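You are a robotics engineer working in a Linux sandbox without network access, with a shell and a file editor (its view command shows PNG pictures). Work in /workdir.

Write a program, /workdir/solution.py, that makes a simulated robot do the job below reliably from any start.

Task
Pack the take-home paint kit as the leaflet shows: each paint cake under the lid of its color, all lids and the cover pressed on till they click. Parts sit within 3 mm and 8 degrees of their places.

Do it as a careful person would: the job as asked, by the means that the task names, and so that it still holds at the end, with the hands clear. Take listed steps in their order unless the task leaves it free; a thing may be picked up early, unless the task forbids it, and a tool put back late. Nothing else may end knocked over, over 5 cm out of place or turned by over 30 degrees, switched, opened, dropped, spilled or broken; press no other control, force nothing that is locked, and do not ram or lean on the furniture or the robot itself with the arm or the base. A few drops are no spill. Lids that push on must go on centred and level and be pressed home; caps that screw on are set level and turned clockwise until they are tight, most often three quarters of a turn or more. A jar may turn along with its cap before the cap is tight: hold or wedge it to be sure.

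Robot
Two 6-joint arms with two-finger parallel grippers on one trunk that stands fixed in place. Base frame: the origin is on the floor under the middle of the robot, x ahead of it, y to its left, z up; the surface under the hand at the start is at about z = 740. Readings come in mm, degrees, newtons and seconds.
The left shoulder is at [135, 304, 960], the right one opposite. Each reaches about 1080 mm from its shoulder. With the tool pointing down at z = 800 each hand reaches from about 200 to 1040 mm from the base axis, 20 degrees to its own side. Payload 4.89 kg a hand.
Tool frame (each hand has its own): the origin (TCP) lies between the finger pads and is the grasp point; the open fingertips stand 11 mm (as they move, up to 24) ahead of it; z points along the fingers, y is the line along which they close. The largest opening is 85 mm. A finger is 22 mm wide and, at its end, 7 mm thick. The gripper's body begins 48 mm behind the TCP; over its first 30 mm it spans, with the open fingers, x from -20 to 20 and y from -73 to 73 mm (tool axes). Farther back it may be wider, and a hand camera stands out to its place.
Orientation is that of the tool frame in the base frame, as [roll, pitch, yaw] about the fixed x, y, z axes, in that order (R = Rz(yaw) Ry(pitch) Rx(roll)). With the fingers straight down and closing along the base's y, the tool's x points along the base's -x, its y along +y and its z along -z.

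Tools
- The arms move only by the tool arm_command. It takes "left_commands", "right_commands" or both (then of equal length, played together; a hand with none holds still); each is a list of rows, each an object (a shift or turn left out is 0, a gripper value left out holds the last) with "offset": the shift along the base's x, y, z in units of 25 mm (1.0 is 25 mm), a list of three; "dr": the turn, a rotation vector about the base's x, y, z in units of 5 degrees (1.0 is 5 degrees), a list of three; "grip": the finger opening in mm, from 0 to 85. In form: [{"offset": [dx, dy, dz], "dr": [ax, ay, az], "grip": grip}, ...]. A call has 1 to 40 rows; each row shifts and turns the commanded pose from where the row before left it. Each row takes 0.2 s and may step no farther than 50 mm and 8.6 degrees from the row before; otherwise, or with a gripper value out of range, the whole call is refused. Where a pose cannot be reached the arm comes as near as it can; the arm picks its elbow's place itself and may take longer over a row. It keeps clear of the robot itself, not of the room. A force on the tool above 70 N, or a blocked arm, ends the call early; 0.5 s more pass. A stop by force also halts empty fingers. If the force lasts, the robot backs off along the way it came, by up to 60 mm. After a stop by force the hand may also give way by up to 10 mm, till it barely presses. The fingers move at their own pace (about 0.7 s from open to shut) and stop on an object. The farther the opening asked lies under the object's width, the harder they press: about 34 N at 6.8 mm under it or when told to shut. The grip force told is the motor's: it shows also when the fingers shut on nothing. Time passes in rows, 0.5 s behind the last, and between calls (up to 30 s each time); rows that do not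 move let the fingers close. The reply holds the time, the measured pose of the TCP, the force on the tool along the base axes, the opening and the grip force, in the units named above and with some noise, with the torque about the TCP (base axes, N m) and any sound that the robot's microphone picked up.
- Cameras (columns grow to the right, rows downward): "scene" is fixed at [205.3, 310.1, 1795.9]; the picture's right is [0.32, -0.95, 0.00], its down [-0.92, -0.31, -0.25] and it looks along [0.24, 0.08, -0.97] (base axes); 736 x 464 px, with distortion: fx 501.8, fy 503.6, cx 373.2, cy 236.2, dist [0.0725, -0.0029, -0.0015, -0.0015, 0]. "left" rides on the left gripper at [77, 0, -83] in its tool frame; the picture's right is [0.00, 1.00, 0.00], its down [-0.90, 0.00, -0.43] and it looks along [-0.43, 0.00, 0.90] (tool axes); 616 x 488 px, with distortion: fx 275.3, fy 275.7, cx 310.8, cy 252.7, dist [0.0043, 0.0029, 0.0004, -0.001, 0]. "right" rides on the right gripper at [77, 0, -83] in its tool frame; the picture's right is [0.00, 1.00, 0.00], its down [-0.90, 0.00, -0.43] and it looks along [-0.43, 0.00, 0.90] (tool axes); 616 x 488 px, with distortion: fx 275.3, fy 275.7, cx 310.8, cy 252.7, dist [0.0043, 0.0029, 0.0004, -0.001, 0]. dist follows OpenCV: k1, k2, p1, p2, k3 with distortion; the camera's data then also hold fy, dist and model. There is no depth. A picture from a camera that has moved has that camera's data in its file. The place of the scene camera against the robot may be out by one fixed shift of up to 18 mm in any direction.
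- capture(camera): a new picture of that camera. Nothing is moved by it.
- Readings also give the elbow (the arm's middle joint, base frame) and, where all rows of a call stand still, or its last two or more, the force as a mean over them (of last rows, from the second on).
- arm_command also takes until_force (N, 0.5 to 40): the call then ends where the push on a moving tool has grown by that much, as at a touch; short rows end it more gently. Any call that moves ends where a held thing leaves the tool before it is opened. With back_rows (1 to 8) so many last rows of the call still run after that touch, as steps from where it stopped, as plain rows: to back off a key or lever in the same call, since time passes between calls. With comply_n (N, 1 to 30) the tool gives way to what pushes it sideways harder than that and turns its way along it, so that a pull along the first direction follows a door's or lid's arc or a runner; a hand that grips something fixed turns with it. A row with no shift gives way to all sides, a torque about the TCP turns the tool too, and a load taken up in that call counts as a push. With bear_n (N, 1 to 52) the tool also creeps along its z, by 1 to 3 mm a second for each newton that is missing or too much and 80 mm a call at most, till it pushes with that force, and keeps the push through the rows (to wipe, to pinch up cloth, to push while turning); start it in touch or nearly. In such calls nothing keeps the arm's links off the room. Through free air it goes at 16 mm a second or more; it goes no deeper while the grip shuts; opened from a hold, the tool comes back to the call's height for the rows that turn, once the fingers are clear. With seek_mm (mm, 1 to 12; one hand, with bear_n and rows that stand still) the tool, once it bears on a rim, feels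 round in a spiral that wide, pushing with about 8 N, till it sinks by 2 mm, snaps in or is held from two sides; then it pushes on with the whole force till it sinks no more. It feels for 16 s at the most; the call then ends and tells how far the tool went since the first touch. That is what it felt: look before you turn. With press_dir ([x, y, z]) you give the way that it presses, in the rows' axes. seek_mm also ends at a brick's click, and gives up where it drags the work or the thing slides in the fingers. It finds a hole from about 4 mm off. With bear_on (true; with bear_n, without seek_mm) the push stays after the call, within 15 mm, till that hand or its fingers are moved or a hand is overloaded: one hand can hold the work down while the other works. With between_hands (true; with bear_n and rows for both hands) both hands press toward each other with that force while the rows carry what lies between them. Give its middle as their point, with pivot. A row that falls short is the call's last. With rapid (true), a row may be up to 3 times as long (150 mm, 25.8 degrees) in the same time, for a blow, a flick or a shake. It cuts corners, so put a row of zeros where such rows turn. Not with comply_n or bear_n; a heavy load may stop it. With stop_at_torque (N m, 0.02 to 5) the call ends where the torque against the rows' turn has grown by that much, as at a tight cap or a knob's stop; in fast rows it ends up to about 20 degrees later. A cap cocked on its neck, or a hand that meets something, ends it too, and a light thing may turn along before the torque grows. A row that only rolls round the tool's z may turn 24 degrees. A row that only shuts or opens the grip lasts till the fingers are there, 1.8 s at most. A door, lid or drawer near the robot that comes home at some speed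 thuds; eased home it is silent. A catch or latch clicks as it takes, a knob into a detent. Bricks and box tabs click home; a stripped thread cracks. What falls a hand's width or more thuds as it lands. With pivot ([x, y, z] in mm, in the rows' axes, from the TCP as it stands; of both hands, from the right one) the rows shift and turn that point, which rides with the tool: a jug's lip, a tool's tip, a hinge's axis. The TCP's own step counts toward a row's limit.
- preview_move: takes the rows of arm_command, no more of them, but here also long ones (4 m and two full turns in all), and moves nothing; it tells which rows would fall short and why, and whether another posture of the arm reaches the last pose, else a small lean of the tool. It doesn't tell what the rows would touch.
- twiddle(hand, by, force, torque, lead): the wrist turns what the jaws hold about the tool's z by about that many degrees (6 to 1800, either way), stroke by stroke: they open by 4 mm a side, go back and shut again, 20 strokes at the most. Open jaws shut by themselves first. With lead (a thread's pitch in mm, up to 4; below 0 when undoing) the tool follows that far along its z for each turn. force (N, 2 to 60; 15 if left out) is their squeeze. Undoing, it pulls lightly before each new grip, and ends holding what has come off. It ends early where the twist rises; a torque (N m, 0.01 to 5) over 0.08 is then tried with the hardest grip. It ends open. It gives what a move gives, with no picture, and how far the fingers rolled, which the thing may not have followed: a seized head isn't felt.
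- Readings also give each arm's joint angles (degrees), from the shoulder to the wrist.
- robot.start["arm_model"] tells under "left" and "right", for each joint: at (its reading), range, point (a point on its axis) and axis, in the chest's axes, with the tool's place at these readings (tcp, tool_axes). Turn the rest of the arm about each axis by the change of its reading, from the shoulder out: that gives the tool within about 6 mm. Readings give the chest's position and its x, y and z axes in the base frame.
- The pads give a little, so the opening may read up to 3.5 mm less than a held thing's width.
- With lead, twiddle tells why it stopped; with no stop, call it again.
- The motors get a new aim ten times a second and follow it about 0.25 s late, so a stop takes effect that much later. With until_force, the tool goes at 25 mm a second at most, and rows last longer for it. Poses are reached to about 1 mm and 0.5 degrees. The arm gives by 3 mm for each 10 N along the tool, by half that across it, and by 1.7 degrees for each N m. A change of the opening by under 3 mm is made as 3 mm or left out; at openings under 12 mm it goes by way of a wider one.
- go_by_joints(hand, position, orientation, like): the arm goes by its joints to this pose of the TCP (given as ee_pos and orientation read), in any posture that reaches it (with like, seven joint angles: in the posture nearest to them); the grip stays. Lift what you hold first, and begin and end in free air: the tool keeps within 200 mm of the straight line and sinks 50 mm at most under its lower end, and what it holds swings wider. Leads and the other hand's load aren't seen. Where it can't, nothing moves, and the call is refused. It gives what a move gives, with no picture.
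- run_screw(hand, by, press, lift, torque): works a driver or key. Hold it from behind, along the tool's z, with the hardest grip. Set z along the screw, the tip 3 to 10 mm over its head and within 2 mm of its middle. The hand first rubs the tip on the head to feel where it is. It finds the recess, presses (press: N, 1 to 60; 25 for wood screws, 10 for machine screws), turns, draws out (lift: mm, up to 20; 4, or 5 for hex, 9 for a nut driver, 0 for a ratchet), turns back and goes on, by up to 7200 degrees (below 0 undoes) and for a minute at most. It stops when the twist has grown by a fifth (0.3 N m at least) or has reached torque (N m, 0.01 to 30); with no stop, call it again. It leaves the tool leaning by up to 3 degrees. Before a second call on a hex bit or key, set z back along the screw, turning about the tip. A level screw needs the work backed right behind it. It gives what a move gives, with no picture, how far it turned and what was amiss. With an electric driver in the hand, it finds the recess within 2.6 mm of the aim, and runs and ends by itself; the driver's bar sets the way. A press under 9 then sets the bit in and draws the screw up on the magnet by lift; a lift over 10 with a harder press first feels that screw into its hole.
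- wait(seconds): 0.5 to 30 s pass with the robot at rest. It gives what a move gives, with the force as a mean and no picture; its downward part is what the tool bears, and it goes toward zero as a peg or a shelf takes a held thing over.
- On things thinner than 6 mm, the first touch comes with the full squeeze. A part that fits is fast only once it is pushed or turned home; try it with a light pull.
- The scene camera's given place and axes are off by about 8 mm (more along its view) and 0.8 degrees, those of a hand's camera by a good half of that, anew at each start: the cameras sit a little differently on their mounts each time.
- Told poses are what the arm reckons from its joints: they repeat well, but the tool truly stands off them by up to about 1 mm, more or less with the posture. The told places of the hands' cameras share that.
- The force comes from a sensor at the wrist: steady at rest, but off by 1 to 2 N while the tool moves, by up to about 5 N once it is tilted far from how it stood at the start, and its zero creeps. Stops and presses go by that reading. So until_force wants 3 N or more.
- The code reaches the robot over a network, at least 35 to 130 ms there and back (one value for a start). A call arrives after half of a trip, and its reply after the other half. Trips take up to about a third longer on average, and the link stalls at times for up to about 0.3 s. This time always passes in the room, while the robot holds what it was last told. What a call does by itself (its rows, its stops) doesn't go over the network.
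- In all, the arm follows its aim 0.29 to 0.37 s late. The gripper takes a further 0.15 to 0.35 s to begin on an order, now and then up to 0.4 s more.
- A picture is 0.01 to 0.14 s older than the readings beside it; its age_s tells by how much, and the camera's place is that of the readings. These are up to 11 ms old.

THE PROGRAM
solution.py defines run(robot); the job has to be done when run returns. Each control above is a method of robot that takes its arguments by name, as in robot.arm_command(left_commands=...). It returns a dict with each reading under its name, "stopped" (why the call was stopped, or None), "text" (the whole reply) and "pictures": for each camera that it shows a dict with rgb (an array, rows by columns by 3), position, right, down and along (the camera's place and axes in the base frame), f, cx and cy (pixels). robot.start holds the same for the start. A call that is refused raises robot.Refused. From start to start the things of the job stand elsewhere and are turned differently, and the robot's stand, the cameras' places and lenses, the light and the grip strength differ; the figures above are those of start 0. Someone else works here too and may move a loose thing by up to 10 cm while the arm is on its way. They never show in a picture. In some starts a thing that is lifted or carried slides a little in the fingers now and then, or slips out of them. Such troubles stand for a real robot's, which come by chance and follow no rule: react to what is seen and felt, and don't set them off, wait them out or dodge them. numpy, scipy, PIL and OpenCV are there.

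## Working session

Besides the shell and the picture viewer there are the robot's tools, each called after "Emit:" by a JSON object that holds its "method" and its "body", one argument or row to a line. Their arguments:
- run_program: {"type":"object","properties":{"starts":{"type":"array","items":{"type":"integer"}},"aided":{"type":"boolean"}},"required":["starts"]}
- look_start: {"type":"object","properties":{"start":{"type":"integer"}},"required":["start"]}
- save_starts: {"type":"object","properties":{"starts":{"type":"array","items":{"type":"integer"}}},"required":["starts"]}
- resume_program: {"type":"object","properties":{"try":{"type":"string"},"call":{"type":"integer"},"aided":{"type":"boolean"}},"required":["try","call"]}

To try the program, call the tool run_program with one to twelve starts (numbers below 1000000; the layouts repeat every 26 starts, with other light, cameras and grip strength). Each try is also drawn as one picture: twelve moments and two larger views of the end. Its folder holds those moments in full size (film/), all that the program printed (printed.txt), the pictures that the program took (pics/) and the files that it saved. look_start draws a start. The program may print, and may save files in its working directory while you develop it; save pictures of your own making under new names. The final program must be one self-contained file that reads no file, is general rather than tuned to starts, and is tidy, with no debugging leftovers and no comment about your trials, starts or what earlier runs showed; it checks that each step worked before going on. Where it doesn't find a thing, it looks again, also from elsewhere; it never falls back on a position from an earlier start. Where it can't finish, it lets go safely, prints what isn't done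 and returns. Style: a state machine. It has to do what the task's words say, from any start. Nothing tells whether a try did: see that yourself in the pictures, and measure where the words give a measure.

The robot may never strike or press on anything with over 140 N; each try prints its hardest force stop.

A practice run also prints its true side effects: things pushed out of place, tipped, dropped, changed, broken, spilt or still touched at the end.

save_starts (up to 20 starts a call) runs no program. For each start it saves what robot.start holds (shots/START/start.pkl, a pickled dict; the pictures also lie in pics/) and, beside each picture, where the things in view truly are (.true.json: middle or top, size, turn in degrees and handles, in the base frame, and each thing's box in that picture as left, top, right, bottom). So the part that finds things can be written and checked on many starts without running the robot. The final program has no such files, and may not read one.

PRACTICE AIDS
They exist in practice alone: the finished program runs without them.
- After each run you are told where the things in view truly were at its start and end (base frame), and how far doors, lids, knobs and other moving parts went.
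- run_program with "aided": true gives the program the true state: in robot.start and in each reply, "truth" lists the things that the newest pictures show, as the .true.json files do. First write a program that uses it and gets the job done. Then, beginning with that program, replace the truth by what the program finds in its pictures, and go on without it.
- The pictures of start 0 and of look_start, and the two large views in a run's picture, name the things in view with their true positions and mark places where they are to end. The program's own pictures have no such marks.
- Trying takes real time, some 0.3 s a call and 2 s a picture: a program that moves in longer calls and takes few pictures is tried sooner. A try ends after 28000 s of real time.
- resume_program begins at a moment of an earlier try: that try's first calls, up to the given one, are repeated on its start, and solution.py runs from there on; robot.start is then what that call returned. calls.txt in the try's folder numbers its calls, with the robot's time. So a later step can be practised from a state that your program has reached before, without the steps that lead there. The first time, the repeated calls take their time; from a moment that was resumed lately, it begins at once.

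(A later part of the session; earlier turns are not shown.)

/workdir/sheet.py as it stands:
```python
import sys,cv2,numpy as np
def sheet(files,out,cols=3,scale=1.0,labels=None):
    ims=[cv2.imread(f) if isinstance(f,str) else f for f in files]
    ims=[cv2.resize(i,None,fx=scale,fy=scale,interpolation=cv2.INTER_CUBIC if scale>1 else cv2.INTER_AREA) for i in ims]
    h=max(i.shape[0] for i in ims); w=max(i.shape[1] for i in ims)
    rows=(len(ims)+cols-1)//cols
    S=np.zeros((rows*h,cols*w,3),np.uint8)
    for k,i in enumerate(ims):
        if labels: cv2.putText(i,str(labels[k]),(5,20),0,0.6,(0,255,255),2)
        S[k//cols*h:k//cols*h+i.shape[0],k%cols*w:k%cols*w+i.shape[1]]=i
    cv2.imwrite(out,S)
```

View /workdir/v/sc0.png

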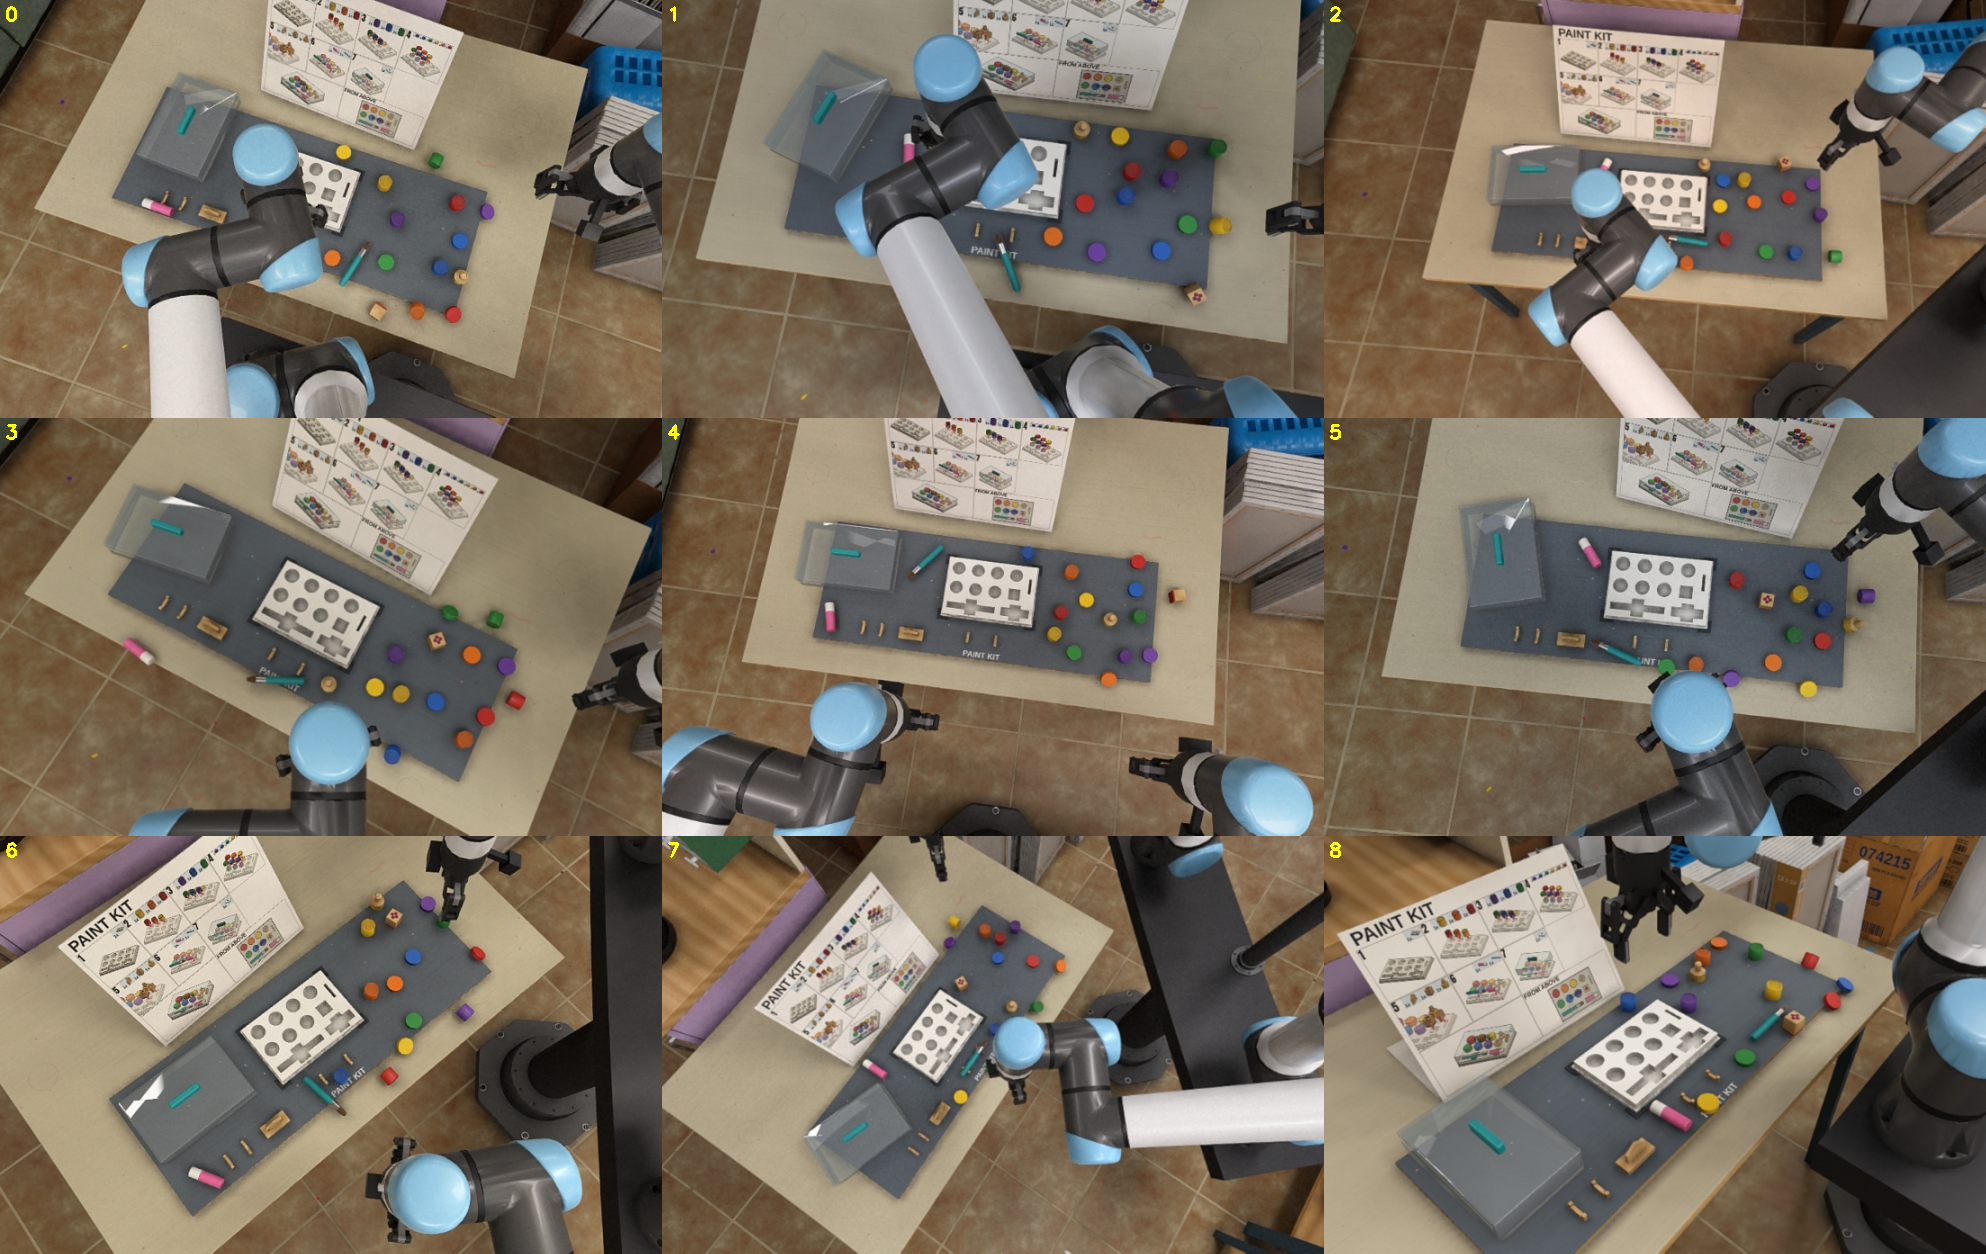

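View /workdir/v/leaf.png

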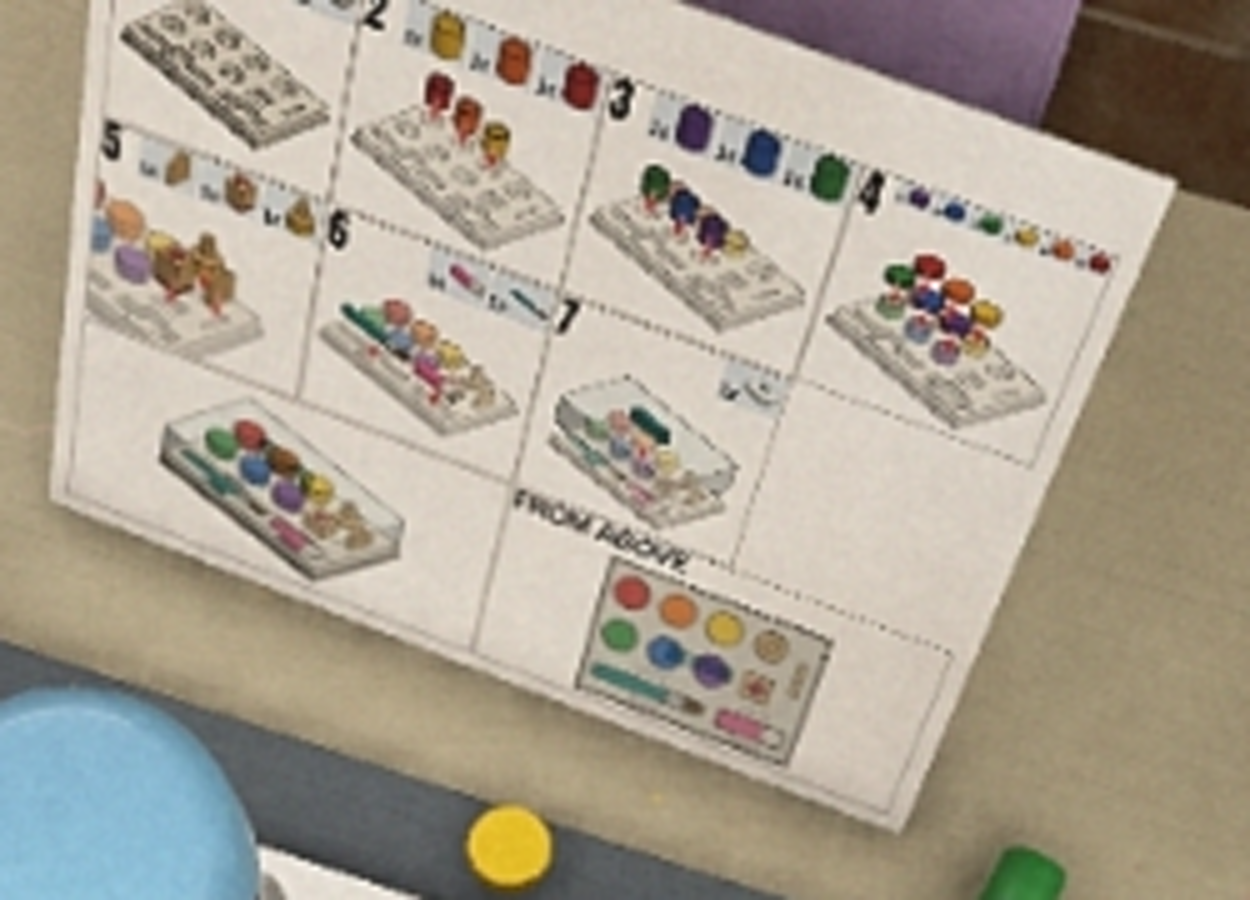

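View /workdir/v/sc1.png

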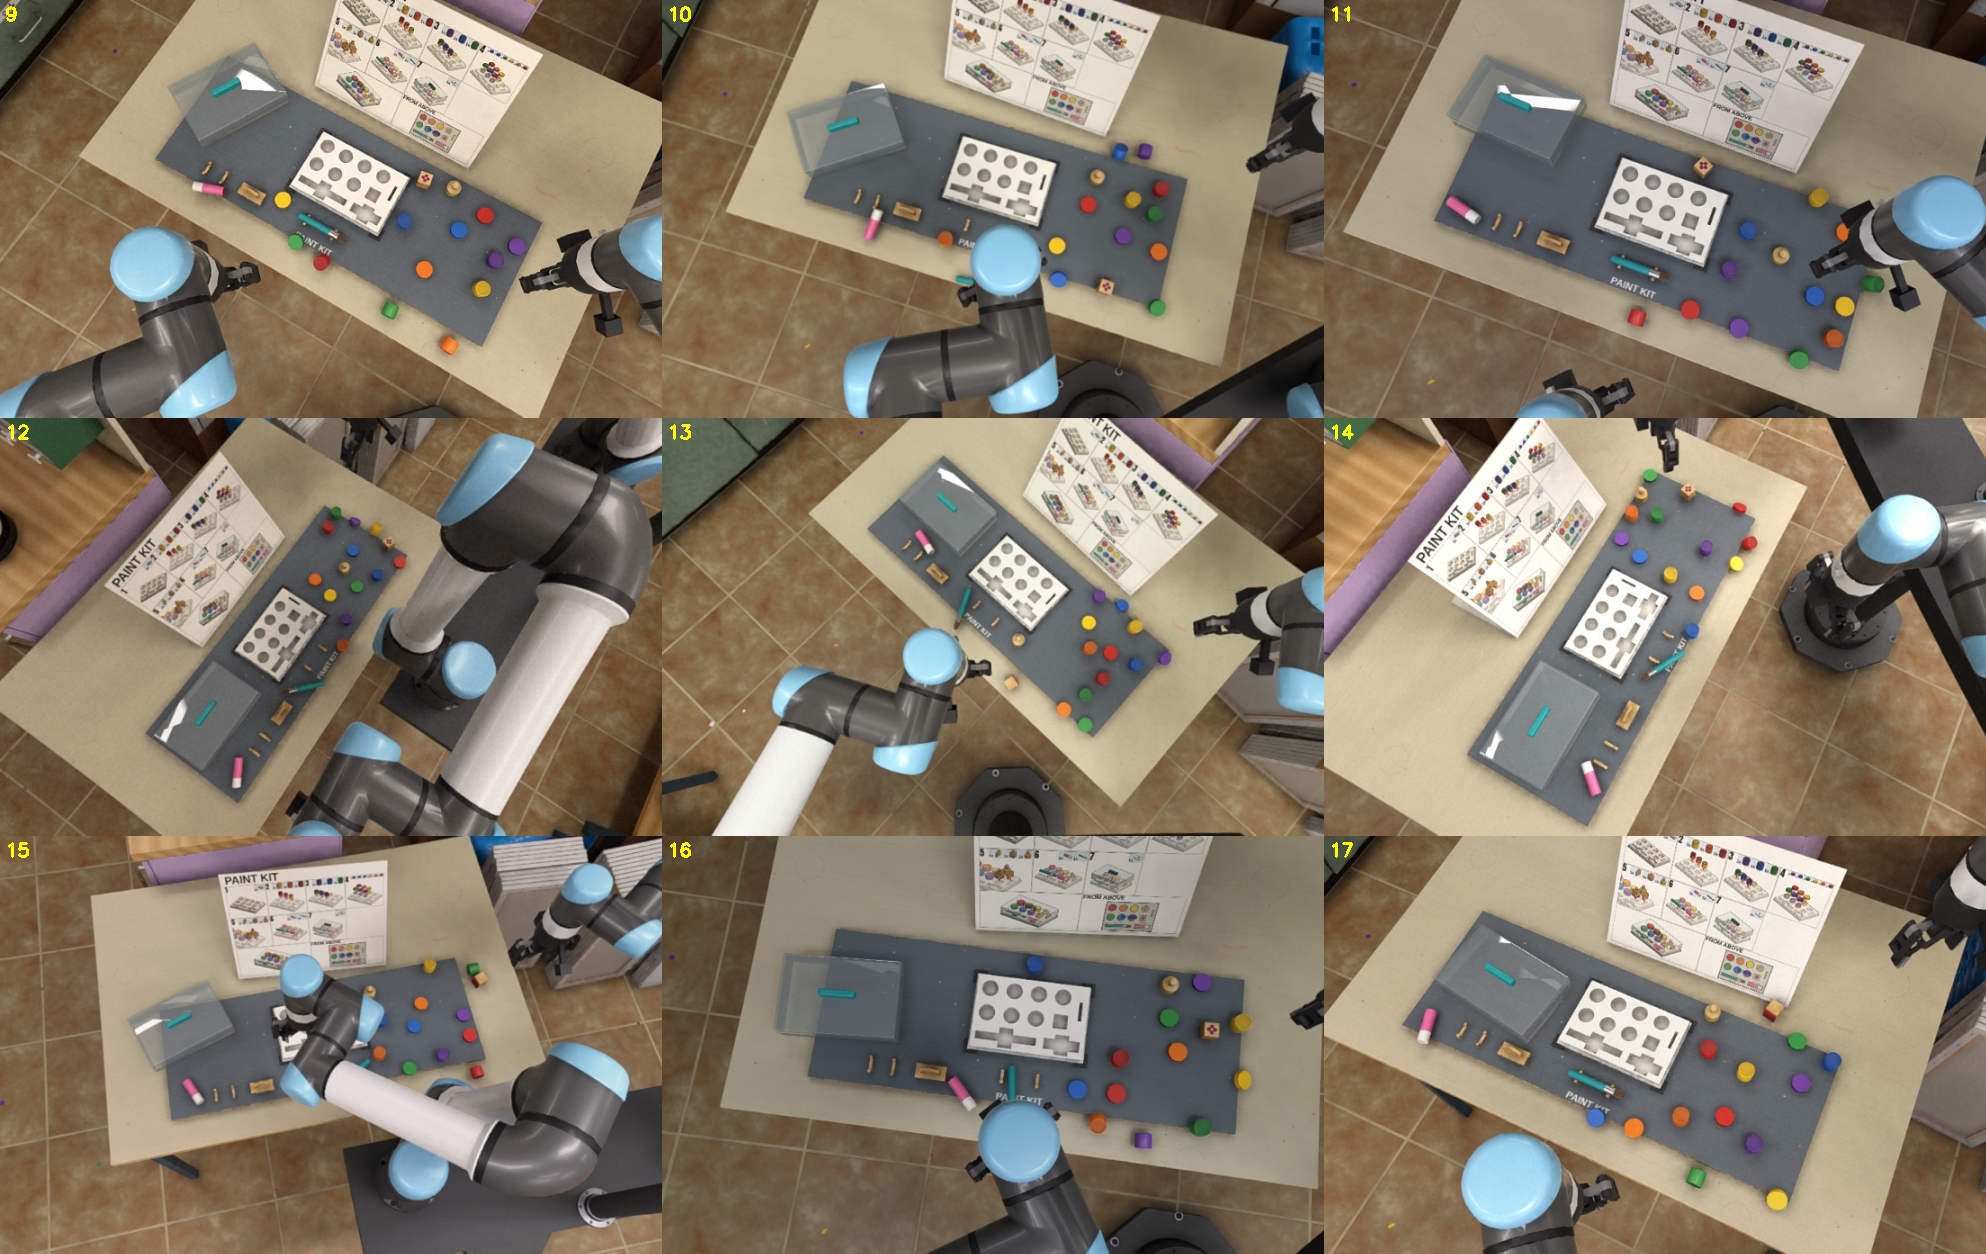

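View /workdir/v/sc2.png

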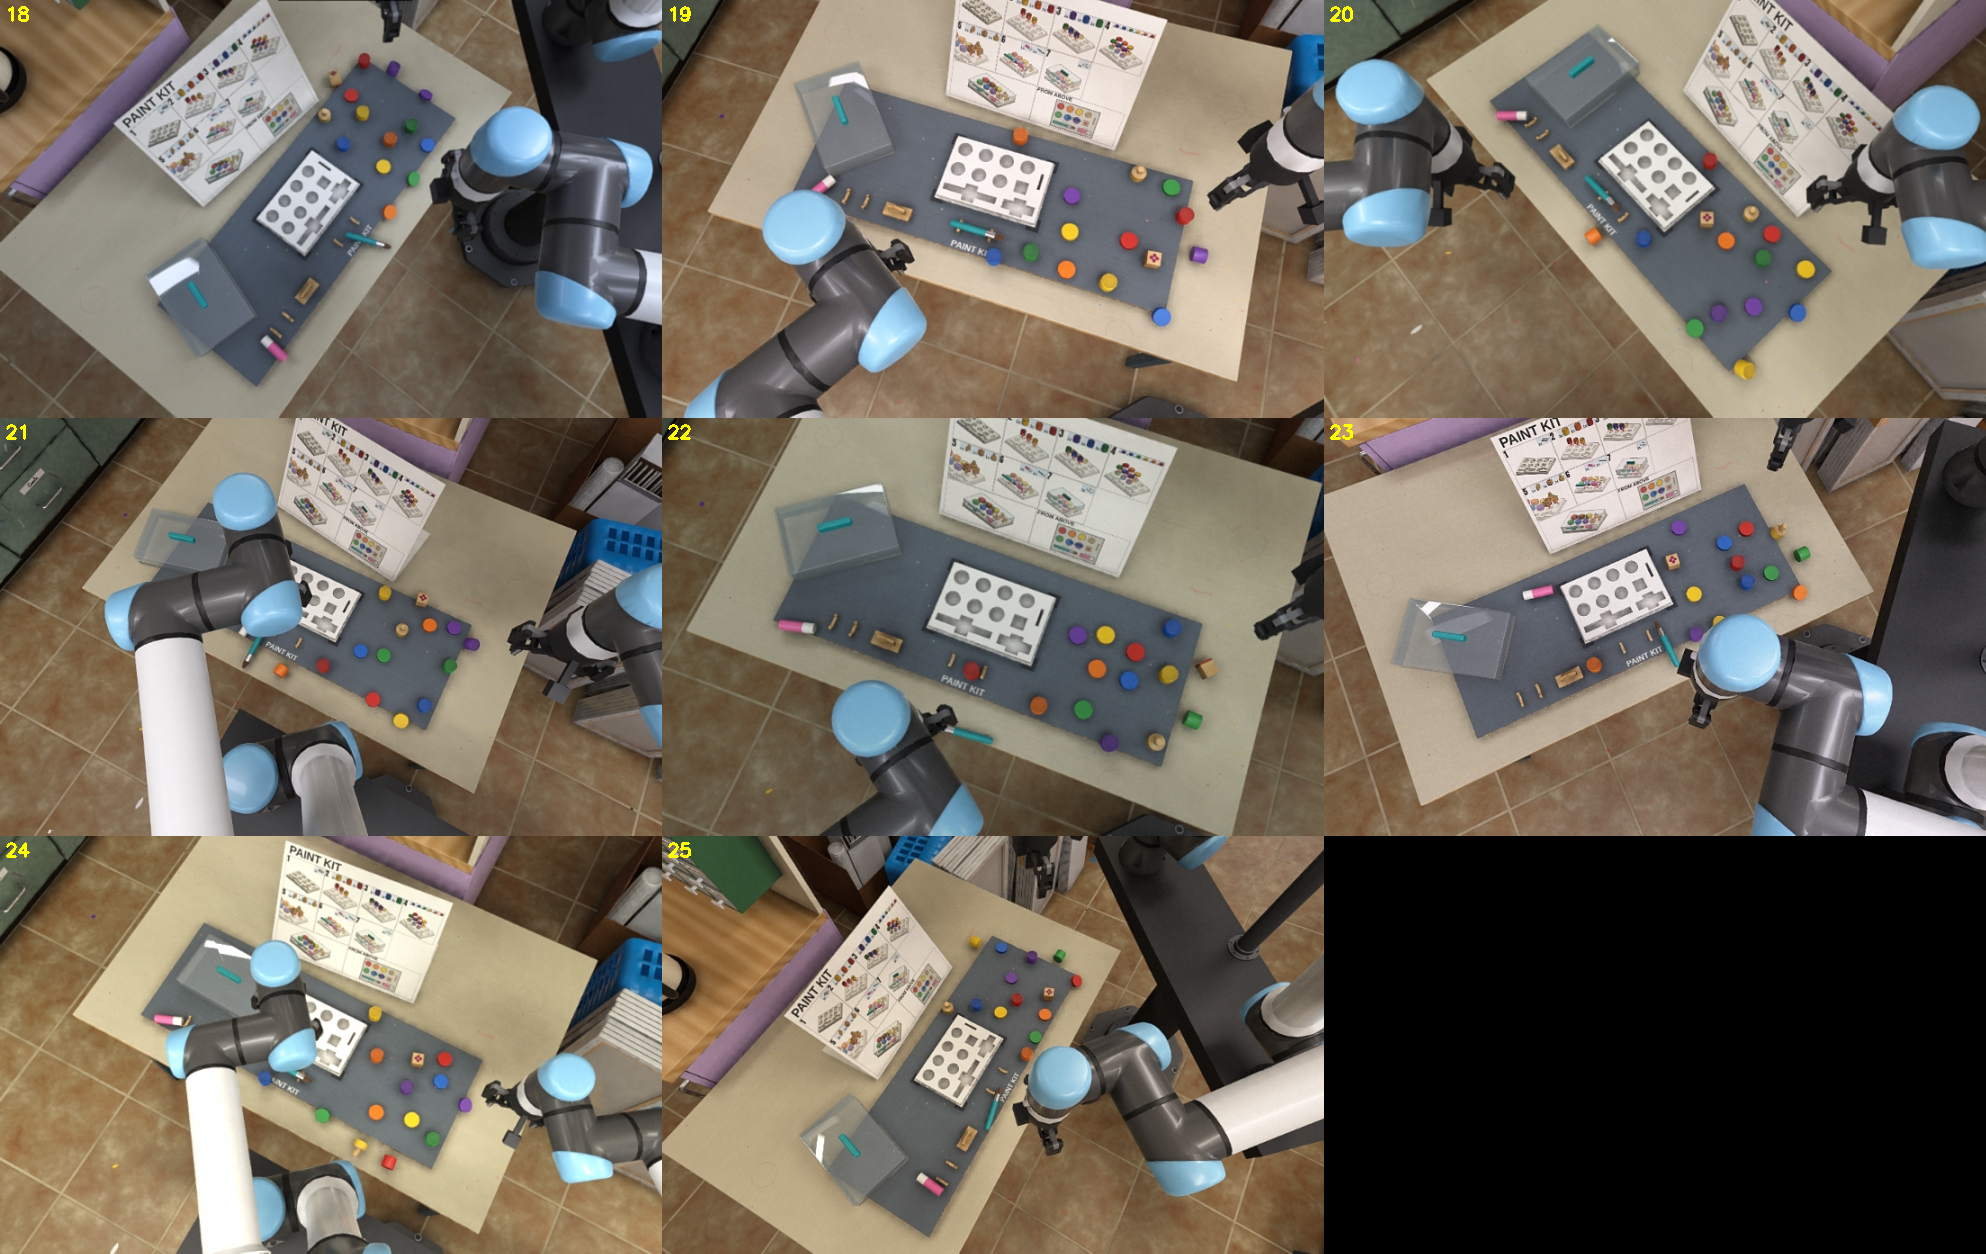

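```bash
cd /workdir; python3 -c "
import json,pickle,numpy as np
for s in range(26):
    d=pickle.load(open(f'shots/{s}/start.pkl','rb'))
    T={}
    for c in ['scene','left','right']:
        for t in json.load(open(f'shots/{s}/pics/000_{c}.true.json'))['things']:
            T[(t['name'],tuple(t['centre']))]=t
    print(s,'L',d['left_ee_pos'],d['left_orientation'],'R',d['right_ee_pos'],d['chest position'],'cam',d['pictures']['scene']['position'],d['pictures']['scene']['rgb'].shape,d['pictures']['left']['rgb'].shape,d['pictures']['left']['f'])
    print('   ',len(T),'; '.join(f\"{t['name'].split()[1]} {t['centre'][0]:.0f},{t['centre'][1]:.0f},{t['centre'][2]:.0f} t{t['tilt']}\" for t in T.values() if t['tilt']>2 or t['name'].split()[1] not in('cake','lid')))
"
```

```text
0 L [375.1, 464.3, 1007.9] [179.9, 0.2, -179.9] R [560.6, 0.5, 1013.0] [0.1, -0.0, 960.0] cam [ 205.3  310.1 1795.9] (464, 736, 3) (488, 616, 3) 275.3
    16 cake 315,157,760 t30; cake 674,215,756 t90; dauber 419,86,771 t0; stamp 285,240,754 t90; house 370,675,772 t0; brush 369,322,759 t0; stick 343,799,762 t0; lid 335,78,753 t28
1 L [465.7, 565.0, 991.7] [-180.0, 0.0, -180.0] R [382.2, 68.3, 1091.0] [0.1, -0.0, 959.9] cam [ 185.8  471.9 1849.3] (464, 736, 3) (488, 616, 3) 275.3
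    16 cake 457,59,759 t29; dauber 617,353,771 t0; stamp 316,101,763 t26; house 370,675,772 t0; brush 325,467,758 t14; stick 521,697,762 t0
2 L [666.7, 290.8, 1066.8] [-180.0, 0.0, 180.0] R [521.8, -203.8, 1082.1] [0.0, 0.0, 960.0] cam [ 342.   437.7 2111.8] (464, 736, 3) (488, 616, 3) 275.3
    16 cake 381,-178,756 t90; dauber 783,-91,771 t0; stamp 647,-255,768 t0; house 810,286,772 t0; brush 657,88,759 t0; stick 944,131,762 t0
3 L [545.9, 128.3, 1058.1] [-179.9, 0.1, -180.0] R [509.3, -332.6, 992.3] [0.0, 0.1, 959.9] cam [ 505.6  145.1 1855.5] (464, 736, 3) (488, 616, 3) 275.3
    16 cake 547,-280,756 t90; cake 722,-304,756 t90; cake 518,2,759 t30; dauber 690,84,771 t0; stamp 711,-162,768 t0; house 880,287,772 t0; brush 732,188,759 t0; stick 878,446,750 t2; lid 767,-217,754 t32
4 L [521.9, 204.7, 1060.0] [-180.0, 0.0, -180.0] R [498.9, -255.4, 1075.7] [-0.1, -0.1, 959.9] cam [ 528.    40.8 1875.1] (464, 736, 3) (488, 616, 3) 275.3
    16 dauber 821,-211,771 t0; stamp 906,-375,754 t90; house 720,275,772 t0; brush 909,271,759 t0; stick 735,478,762 t0; lid 674,-223,754 t34
5 L [542.6, 141.8, 1083.0] [180.0, -0.1, -180.0] R [575.5, -276.2, 1044.1] [-0.0, -0.1, 960.0] cam [ 565.3  166.5 1848.9] (464, 736, 3) (488, 616, 3) 275.3
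    16 cake 475,-356,756 t90; dauber 444,-291,764 t31; stamp 605,-173,768 t0; house 810,216,772 t0; brush 725,156,759 t0; stick 940,62,762 t0; lid 402,-120,752 t26
6 L [609.2, 423.4, 1006.9] [-180.0, 0.0, -180.0] R [550.4, -107.5, 992.2] [0.1, -0.1, 959.7] cam [ 708.1  429.7 1810.2] (464, 736, 3) (488, 616, 3) 275.3
    16 cake 611,194,756 t90; cake 452,32,756 t90; dauber 670,-221,771 t0; stamp 629,-177,768 t0; house 845,322,772 t0; brush 746,253,759 t0; stick 969,442,762 t0; lid 427,-115,755 t37; lid 581,122,754 t33
7 L [639.5, 215.3, 993.8] [180.0, 0.1, -179.9] R [710.5, -328.5, 1011.3] [0.0, -0.0, 960.0] cam [ 698.3  347.8 1836.7] (464, 736, 3) (488, 616, 3) 275.3
    16 cake 707,-318,756 t90; cake 515,0,759 t29; dauber 588,-13,771 t0; stamp 721,-110,768 t0; house 845,251,772 t0; brush 725,117,765 t0; stick 1005,93,762 t0; lid 416,-114,754 t34; lid 678,149,754 t34
8 L [496.4, 559.0, 1005.7] [-179.9, 0.1, 180.0] R [472.6, 41.2, 1001.4] [0.1, 0.0, 959.9] cam [  28.7 1078.7 1482.8] (464, 736, 3) (488, 616, 3) 275.3
    16 cake 422,110,759 t31; dauber 575,308,771 t0; stamp 340,316,768 t0; house 370,725,772 t0; brush 380,333,759 t0; stick 377,633,762 t0; lid 323,192,753 t30; lid 329,127,752 t25
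9 L [645.8, 345.3, 1045.5] [180.0, 0.0, -180.0] R [525.7, -194.6, 1004.0] [0.1, 0.0, 959.8] cam [ 519.3  174.1 1832.3] (464, 736, 3) (488, 616, 3) 275.3
    16 cake 687,172,759 t30; cake 449,-43,756 t90; cake 549,56,756 t90; dauber 772,-160,771 t0; stamp 806,-100,768 t0; house 880,286,772 t0; brush 760,152,765 t0; stick 916,377,762 t0; lid 747,216,755 t36
10 L [549.2, 111.3, 1046.0] [-180.0, 0.0, 180.0] R [522.5, -408.6, 1041.0] [-0.0, 0.1, 960.0] cam [ 488.8  165.6 1852.8] (464, 736, 3) (488, 616, 3) 275.3
    16 cake 707,-291,759 t29; cake 680,-344,756 t90; dauber 677,-211,771 t0; stamp 450,-97,768 t0; house 810,216,772 t0; brush 585,140,748 t109; stick 819,297,760 t16; lid 359,-179,752 t25; lid 513,-17,754 t35
11 L [510.3, 311.9, 1027.8] [-180.0, 0.0, -180.0] R [542.7, -137.4, 1003.9] [-0.0, 0.1, 960.1] cam [ 530.9  191.9 1848.9] (464, 736, 3) (488, 616, 3) 275.3
    16 cake 607,197,756 t90; cake 473,-248,759 t30; dauber 597,-110,771 t0; stamp 822,-49,768 t0; house 810,286,772 t0; brush 689,152,765 t0; stick 943,421,762 t0; lid 408,-51,754 t34
12 L [170.4, 809.4, 1034.9] [180.0, 0.1, 180.0] R [554.4, 80.0, 991.6] [0.1, 0.0, 959.9] cam [ 232.3  676.4 1795.1] (464, 736, 3) (488, 616, 3) 275.3
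    16 cake 457,109,759 t29; dauber 465,275,771 t0; stamp 396,136,768 t0; house 370,725,772 t0; brush 360,637,759 t0; stick 376,906,762 t0
13 L [550.1, 107.1, 1012.3] [180.0, 0.0, -180.0] R [612.9, -428.2, 1025.6] [0.0, 0.2, 959.9] cam [ 468.5    7.  1837. ] (464, 736, 3) (488, 616, 3) 275.3
    16 dauber 652,-35,771 t0; stamp 538,-11,754 t90; house 845,180,772 t0; brush 743,114,759 t0; stick 936,214,762 t0; lid 738,-322,753 t27
14 L [522.2, 203.8, 1025.0] [180.0, 0.0, -179.9] R [696.9, -221.6, 1007.1] [0.1, 0.2, 960.0] cam [ 873.9  393.9 1814.2] (464, 736, 3) (488, 616, 3) 275.3
    16 cake 507,-78,759 t29; dauber 731,-290,771 t0; stamp 614,-259,768 t0; house 916,251,772 t0; brush 808,164,759 t18; stick 1027,358,762 t0; lid 494,-186,753 t30; lid 555,-38,752 t25
15 L [393.9, 590.8, 1009.0] [-179.9, -0.1, 180.0] R [473.1, 35.6, 1005.0] [0.0, -0.1, 959.8] cam [ -48.2  621.2 2169.4] (464, 736, 3) (488, 616, 3) 275.3
    16 cake 297,162,756 t90; cake 592,87,756 t90; dauber 576,390,771 t0; stamp 555,78,754 t90; house 370,725,772 t0; brush 355,488,760 t113; stick 390,900,762 t0
16 L [640.9, 142.0, 1029.5] [180.0, 0.0, -179.9] R [536.8, -320.6, 1083.2] [-0.1, 0.1, 959.9] cam [ 631.2  150.4 1837.6] (464, 736, 3) (488, 616, 3) 275.3
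    16 cake 569,-18,759 t30; cake 490,-67,756 t90; dauber 694,-305,771 t0; stamp 576,-302,768 t0; house 845,180,772 t0; brush 710,82,759 t0; stick 773,156,762 t0; lid 463,-296,754 t30
17 L [504.7, 243.8, 1052.7] [180.0, 0.0, -180.0] R [690.7, -391.5, 1051.4] [0.0, 0.1, 960.0] cam [ 379.8  161.5 1809.1] (464, 736, 3) (488, 616, 3) 275.3
    16 cake 527,33,756 t90; dauber 827,-121,771 t0; stamp 791,-244,754 t90; house 880,286,772 t0; brush 760,152,765 t0; stick 996,434,762 t0; lid 441,-91,755 t38; lid 700,173,754 t31
18 L [553.3, 91.1, 1085.1] [-180.0, 0.0, -179.9] R [600.7, -319.5, 1055.5] [0.1, 0.1, 960.0] cam [ 770.4  267.7 1839.1] (464, 736, 3) (488, 616, 3) 275.3
    16 cake 535,-381,759 t30; dauber 740,-271,771 t0; stamp 697,-374,763 t28; house 845,180,772 t0; brush 677,80,758 t14; stick 937,301,762 t0; lid 612,14,754 t32; lid 536,-64,754 t34
19 L [681.9, 428.5, 1032.2] [-180.0, 0.0, 180.0] R [542.5, -142.6, 1062.7] [0.1, -0.1, 960.0] cam [ 443.6  324.4 1817.1] (464, 736, 3) (488, 616, 3) 275.3
    16 cake 501,-169,756 t90; dauber 715,-155,771 t0; stamp 535,-73,768 t0; house 880,357,772 t0; brush 760,223,765 t0; stick 1006,486,762 t116; lid 429,-31,752 t25
20 L [646.3, 384.2, 1024.0] [-179.7, 0.1, 179.9] R [661.9, -232.3, 1005.9] [-0.2, -0.1, 960.3] cam [ 372.6   64.1 1749.2] (464, 736, 3) (488, 616, 3) 275.3
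    16 cake 657,229,756 t90; cake 399,-105,760 t32; dauber 728,-119,771 t0; stamp 706,-20,768 t0; house 845,322,772 t0; brush 756,217,765 t6; stick 943,453,762 t0; lid 518,-215,752 t25
21 L [375.1, 526.8, 1085.3] [-180.0, 0.0, 180.0] R [471.9, 46.2, 1100.1] [0.0, -0.1, 960.0] cam [ 152.2  289.6 1817.5] (464, 736, 3) (488, 616, 3) 275.3
    16 cake 295,520,756 t90; cake 586,108,760 t32; dauber 537,287,771 t0; stamp 638,274,768 t0; house 370,725,772 t0; brush 316,614,757 t11; stick 365,658,762 t0; lid 322,190,753 t30
22 L [606.2, 391.6, 1022.6] [-180.0, 0.0, 180.0] R [529.4, -183.4, 1084.1] [-0.1, 0.1, 960.0] cam [ 497.2  308.5 1856.3] (464, 736, 3) (488, 616, 3) 275.3
    16 cake 448,-102,756 t90; dauber 439,-13,771 t0; stamp 525,-181,754 t90; house 845,392,772 t0; brush 610,323,747 t161; stick 948,547,762 t0
23 L [522.5, 305.7, 1100.8] [-180.0, 0.0, -180.0] R [535.6, -164.9, 1062.4] [0.1, -0.0, 960.2] cam [ 580.6  403.1 1862.1] (464, 736, 3) (488, 616, 3) 275.3
    16 cake 384,-122,756 t90; dauber 454,-161,764 t30; stamp 677,11,768 t0; house 810,357,772 t0; brush 623,206,759 t0; stick 956,194,762 t0; lid 361,-26,753 t27
24 L [400.2, 533.9, 1056.3] [-180.0, 0.0, -180.0] R [471.1, 55.6, 995.3] [-0.1, 0.0, 960.1] cam [ 115.9  280.4 2121.5] (464, 736, 3) (488, 616, 3) 275.3
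    16 cake 295,223,756 t90; dauber 289,303,756 t90; stamp 555,273,768 t0; house 370,725,772 t0; brush 380,545,765 t0; stick 351,887,762 t0; lid 320,419,753 t27
25 L [687.0, 366.9, 1027.0] [180.0, 0.0, -179.9] R [539.5, -152.2, 1097.6] [-0.1, 0.0, 960.1] cam [ 810.   480.3 1776.5] (464, 736, 3) (488, 616, 3) 275.3
    16 cake 673,-280,756 t90; cake 427,-155,756 t90; dauber 810,-66,771 t0; stamp 507,-26,768 t0; house 845,322,772 t0; brush 757,262,759 t0; stick 960,405,762 t0; lid 404,-55,755 t34
```

```bash
cd /workdir; cat > solution.py <<'E'
import numpy as np, time, os, sys, pickle
from scipy.spatial.transform import Rotation as Rot
def Rof(o): return Rot.from_euler('xyz',o,degrees=True).as_matrix()
DOWN=np.diag([-1.,1,-1])
def Rz(a): return Rot.from_euler('z',a,degrees=True).as_matrix()
def Ry(a): return Rot.from_euler('y',a,degrees=True).as_matrix()
def run(robot):
    print(os.getcwd(), os.listdir('.'), os.path.exists('/workdir/sheet.py'), sys.version, os.cpu_count())
    print([k for k in dir(robot) if not k.startswith('_')])
    last=[robot.start]
    print(robot.start.get('truth'))
    def move(p,R,grip=None,hand='left',step=40):
        r=last[0]
        p0=np.array(r[hand+'_ee_pos']);R0=Rof(r[hand+'_orientation'])
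        d=np.array(p)-p0; w=Rot.from_matrix(R@R0.T).as_rotvec(degrees=True)
        n=int(max(1,np.ceil(np.linalg.norm(d)/step),np.ceil(np.linalg.norm(w)/8)))
        rows=[dict(offset=list(d/n/25),dr=list(w/n/5)) for i in range(n)]
        if grip is not None: rows[0]['grip']=grip
        t=time.time()
        r=robot.arm_command(**{hand+'_commands':rows}); last[0]=r
        print('move',p,'->',r[hand+'_ee_pos'],r[hand+'_orientation'],r['t'],r['stopped'],list(r['pictures']),time.time()-t,r[hand+'_joint angles'])
        return r
    def shot():
        t=time.time()
        r=robot.capture(camera='left'); print('cap',r['t'] if 't' in r else None,list(r.keys()),time.time()-t); return r
    r=move([520,440,930],DOWN); print(r['text'])
    r=shot(); print(r['text'])
    move([640,440,900],Ry(-30)@DOWN); shot()
    move([690,340,870],Ry(-30)@DOWN); shot()
    move([690,520,870],Ry(-30)@DOWN); shot()
    move([700,340,930],Ry(-30)@DOWN); shot()
    move([700,520,930],Ry(-30)@DOWN); shot()
    move([700,430,930],Ry(-30)@DOWN); shot()
    move([560,480,860],Ry(20)@DOWN); shot()
    move([520,480,820],DOWN); shot()
    move([500,800,900],DOWN); shot()
    move([380,700,850],DOWN); shot()
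    move([380,330,850],DOWN); shot()
    move([330,200,830],DOWN); shot()
    move([560,200,850],DOWN); shot()
    print(robot.preview_move(left_commands=[dict(offset=[40,0,0])])['text'])
    print(robot.wait(seconds=0.5)['text'])
E
```

```text
(no output)
```

Emit:
{"method": "run_program", "body": {
  "starts": [0],
  "aided": true
}}

```text
start 0: the program ran to its end; ended at 29 s after 30 calls; force stops 0; side effects: none; picture: runs/004_start0/film.png
truly, at the start (base frame, mm): paint cake middle [583.0, 140.0, 766.0], turned -45.0 degrees; paint cake middle [315.0, 157.0, 760.0], turned 87.0 degrees; paint cake middle [574.0, 316.0, 766.0], turned -107.0 degrees; paint cake middle [674.0, 215.0, 756.0], turned 83.0 degrees; paint cake middle [423.0, 137.0, 766.0], turned -4.0 degrees; paint cake middle [498.0, 261.0, 766.0], turned -9.0 degrees; paint dauber middle [419.0, 86.0, 771.0], turned -19.0 degrees; flower stamp middle [285.0, 240.0, 754.0], turned 161.0 degrees; wooden house middle [370.0, 675.0, 772.0], turned -90.0 degrees; kit brush middle [369.0, 322.0, 759.0], turned -14.0 degrees; paste stick middle [343.0, 799.0, 762.0], turned 89.0 degrees; paint lid middle [335.0, 78.0, 753.0], turned -114.0 degrees; paint lid middle [364.0, 375.0, 757.0], turned 1.0 degrees; paint lid middle [619.0, 435.0, 757.0], turned -86.0 degrees; paint lid middle [396.0, 255.0, 757.0], turned -5.0 degrees; paint lid middle [500.0, 108.0, 757.0], turned -145.0 degrees
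truly, at the end (base frame, mm): paint cake middle [583.0, 140.0, 766.0], turned -45.0 degrees; paint cake middle [315.0, 157.0, 760.0], turned 87.0 degrees; paint cake middle [574.0, 316.0, 766.0], turned -107.0 degrees; paint cake middle [674.0, 215.0, 756.0], turned 83.0 degrees; paint cake middle [423.0, 137.0, 766.0], turned -4.0 degrees; paint cake middle [498.0, 261.0, 766.0], turned -9.0 degrees; paint dauber middle [419.0, 86.0, 771.0], turned -19.0 degrees; flower stamp middle [285.0, 240.0, 754.0], turned 161.0 degrees; wooden house middle [370.0, 675.0, 772.0], turned -90.0 degrees; kit brush middle [369.0, 322.0, 759.0], turned -14.0 degrees; paste stick middle [343.0, 799.0, 762.0], turned 89.0 degrees; paint lid middle [335.0, 78.0, 753.0], turned -114.0 degrees; paint lid middle [619.0, 435.0, 757.0], turned -86.0 degrees; paint lid middle [396.0, 255.0, 757.0], turned -5.0 degrees; paint lid middle [500.0, 108.0, 757.0], turned -145.0 degrees; paint lid middle [591.0, 65.0, 753.0], turned 81.0 degrees
 0.8425841331481934
move [560, 480, 860] -> [558.9, 480.1, 860.7] [-179.8, -19.6, 179.7] 14.8 None [] 2.033397912979126 [-19.2, 21.9, 0.0, 104.7, 108.0, 96.3, -18.4]
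cap None ['stopped', 'text', 'taken', 'truth', 'pictures'] 1.1631484031677246
move [520, 480, 820] -> [521.0, 480.1, 819.6] [179.9, -0.3, 179.9] 16.3 None [] 1.5454437732696533 [-24.1, 14.4, 0.0, 127.7, 141.9, 90.2, -24.2]
cap None ['stopped', 'text', 'taken', 'truth', 'pictures'] 1.459611415863037
move [500, 800, 900] -> [499.6, 799.9, 899.4] [-179.9, -0.3, 179.8] 19.2 None [] 2.969027042388916 [-54.1, 19.4, 0.0, 104.5, 123.7, 90.1, -54.3]
cap None ['stopped', 'text', 'taken', 'truth', 'pictures'] 0.9875669479370117
move [380, 700, 850] -> [380.8, 699.4, 850.1] [179.9, 0.3, -179.7] 21.1 None [] 1.8527758121490479 [-59.5, 5.4, 0.0, 132.6, 138.3, 89.8, -59.2]
cap None ['stopped', 'text', 'taken', 'truth', 'pictures'] 1.118624210357666
move [380, 330, 850] -> [378.7, 330.6, 850.2] [179.8, -0.3, 179.9] 24.0 None [] 2.7732999324798584 [-8.0, -8.4, 0.0, 145.6, 137.0, 90.3, -8.1]
cap None ['stopped', 'text', 'taken', 'truth', 'pictures'] 1.507566213607788
move [330, 200, 830] -> [330.6, 199.7, 830.1] [-180.0, 0.2, 179.9] 25.7 None [] 1.5306930541992188 [16.6, -1.9, 0.0, 144.9, 143.1, 90.1, 16.6]
cap None ['stopped', 'text', 'taken', 'truth', 'pictures'] 0.908484697341919
move [560, 200, 850] -> [559.8, 200.8, 849.2] [-179.8, -0.1, 179.9] 27.8 None [] 2.2012929916381836 [9.4, 19.8, 0.0, 113.5, 133.2, 89.8, 9.3]
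cap None ['stopped', 'text', 'taken', 'truth', 'pictures'] 1.0242114067077637
left hand would fall short: row 1 (row 1: joint 3 at its end (1 is at the shoulder); short by 609.0 mm and 0.0 degrees; no clear posture reaches the last pose from here)
t: 29.1
left_ee_pos: [559.6, 200.8, 849.3]
left_orientation: [-179.8, 0.1, 179.9]
left_wrist_force: [-0.6, -0.8, -0.2]
left_mean force: [-0.62, -0.67, -0.4]
left_ft_torque: [0.12, -0.09, 0.0]
left_opening: 85.3
left_gripper_force: 0.0
left_joint angles: [9.4, 19.7, 0.0, 113.7, 133.5, 89.8, 9.3]
left_elbow: [199.9, 389.9, 1360.0]
right_ee_pos: [560.5, 0.4, 1013.1]
right_orientation: [180.0, 0.0, -180.0]
right_wrist_force: [0.2, -0.2, 0.5]
right_mean force: [0.17, -0.01, 0.43]
right_ft_torque: [0.02, 0.04, 0.02]
right_opening: 85.3
right_gripper_force: 0.1
right_joint angles: [28.2, 22.2, 0.0, 82.4, 104.5, 90.0, 28.2]
right_elbow: [198.1, -338.0, 1354.0]
chest position: [0.1, -0.0, 960.0]
chest axes: [[1.0, 0.0, 0.0], [0.0, 1.0, 0.0], [0.0, 0.0, 1.0]]
```

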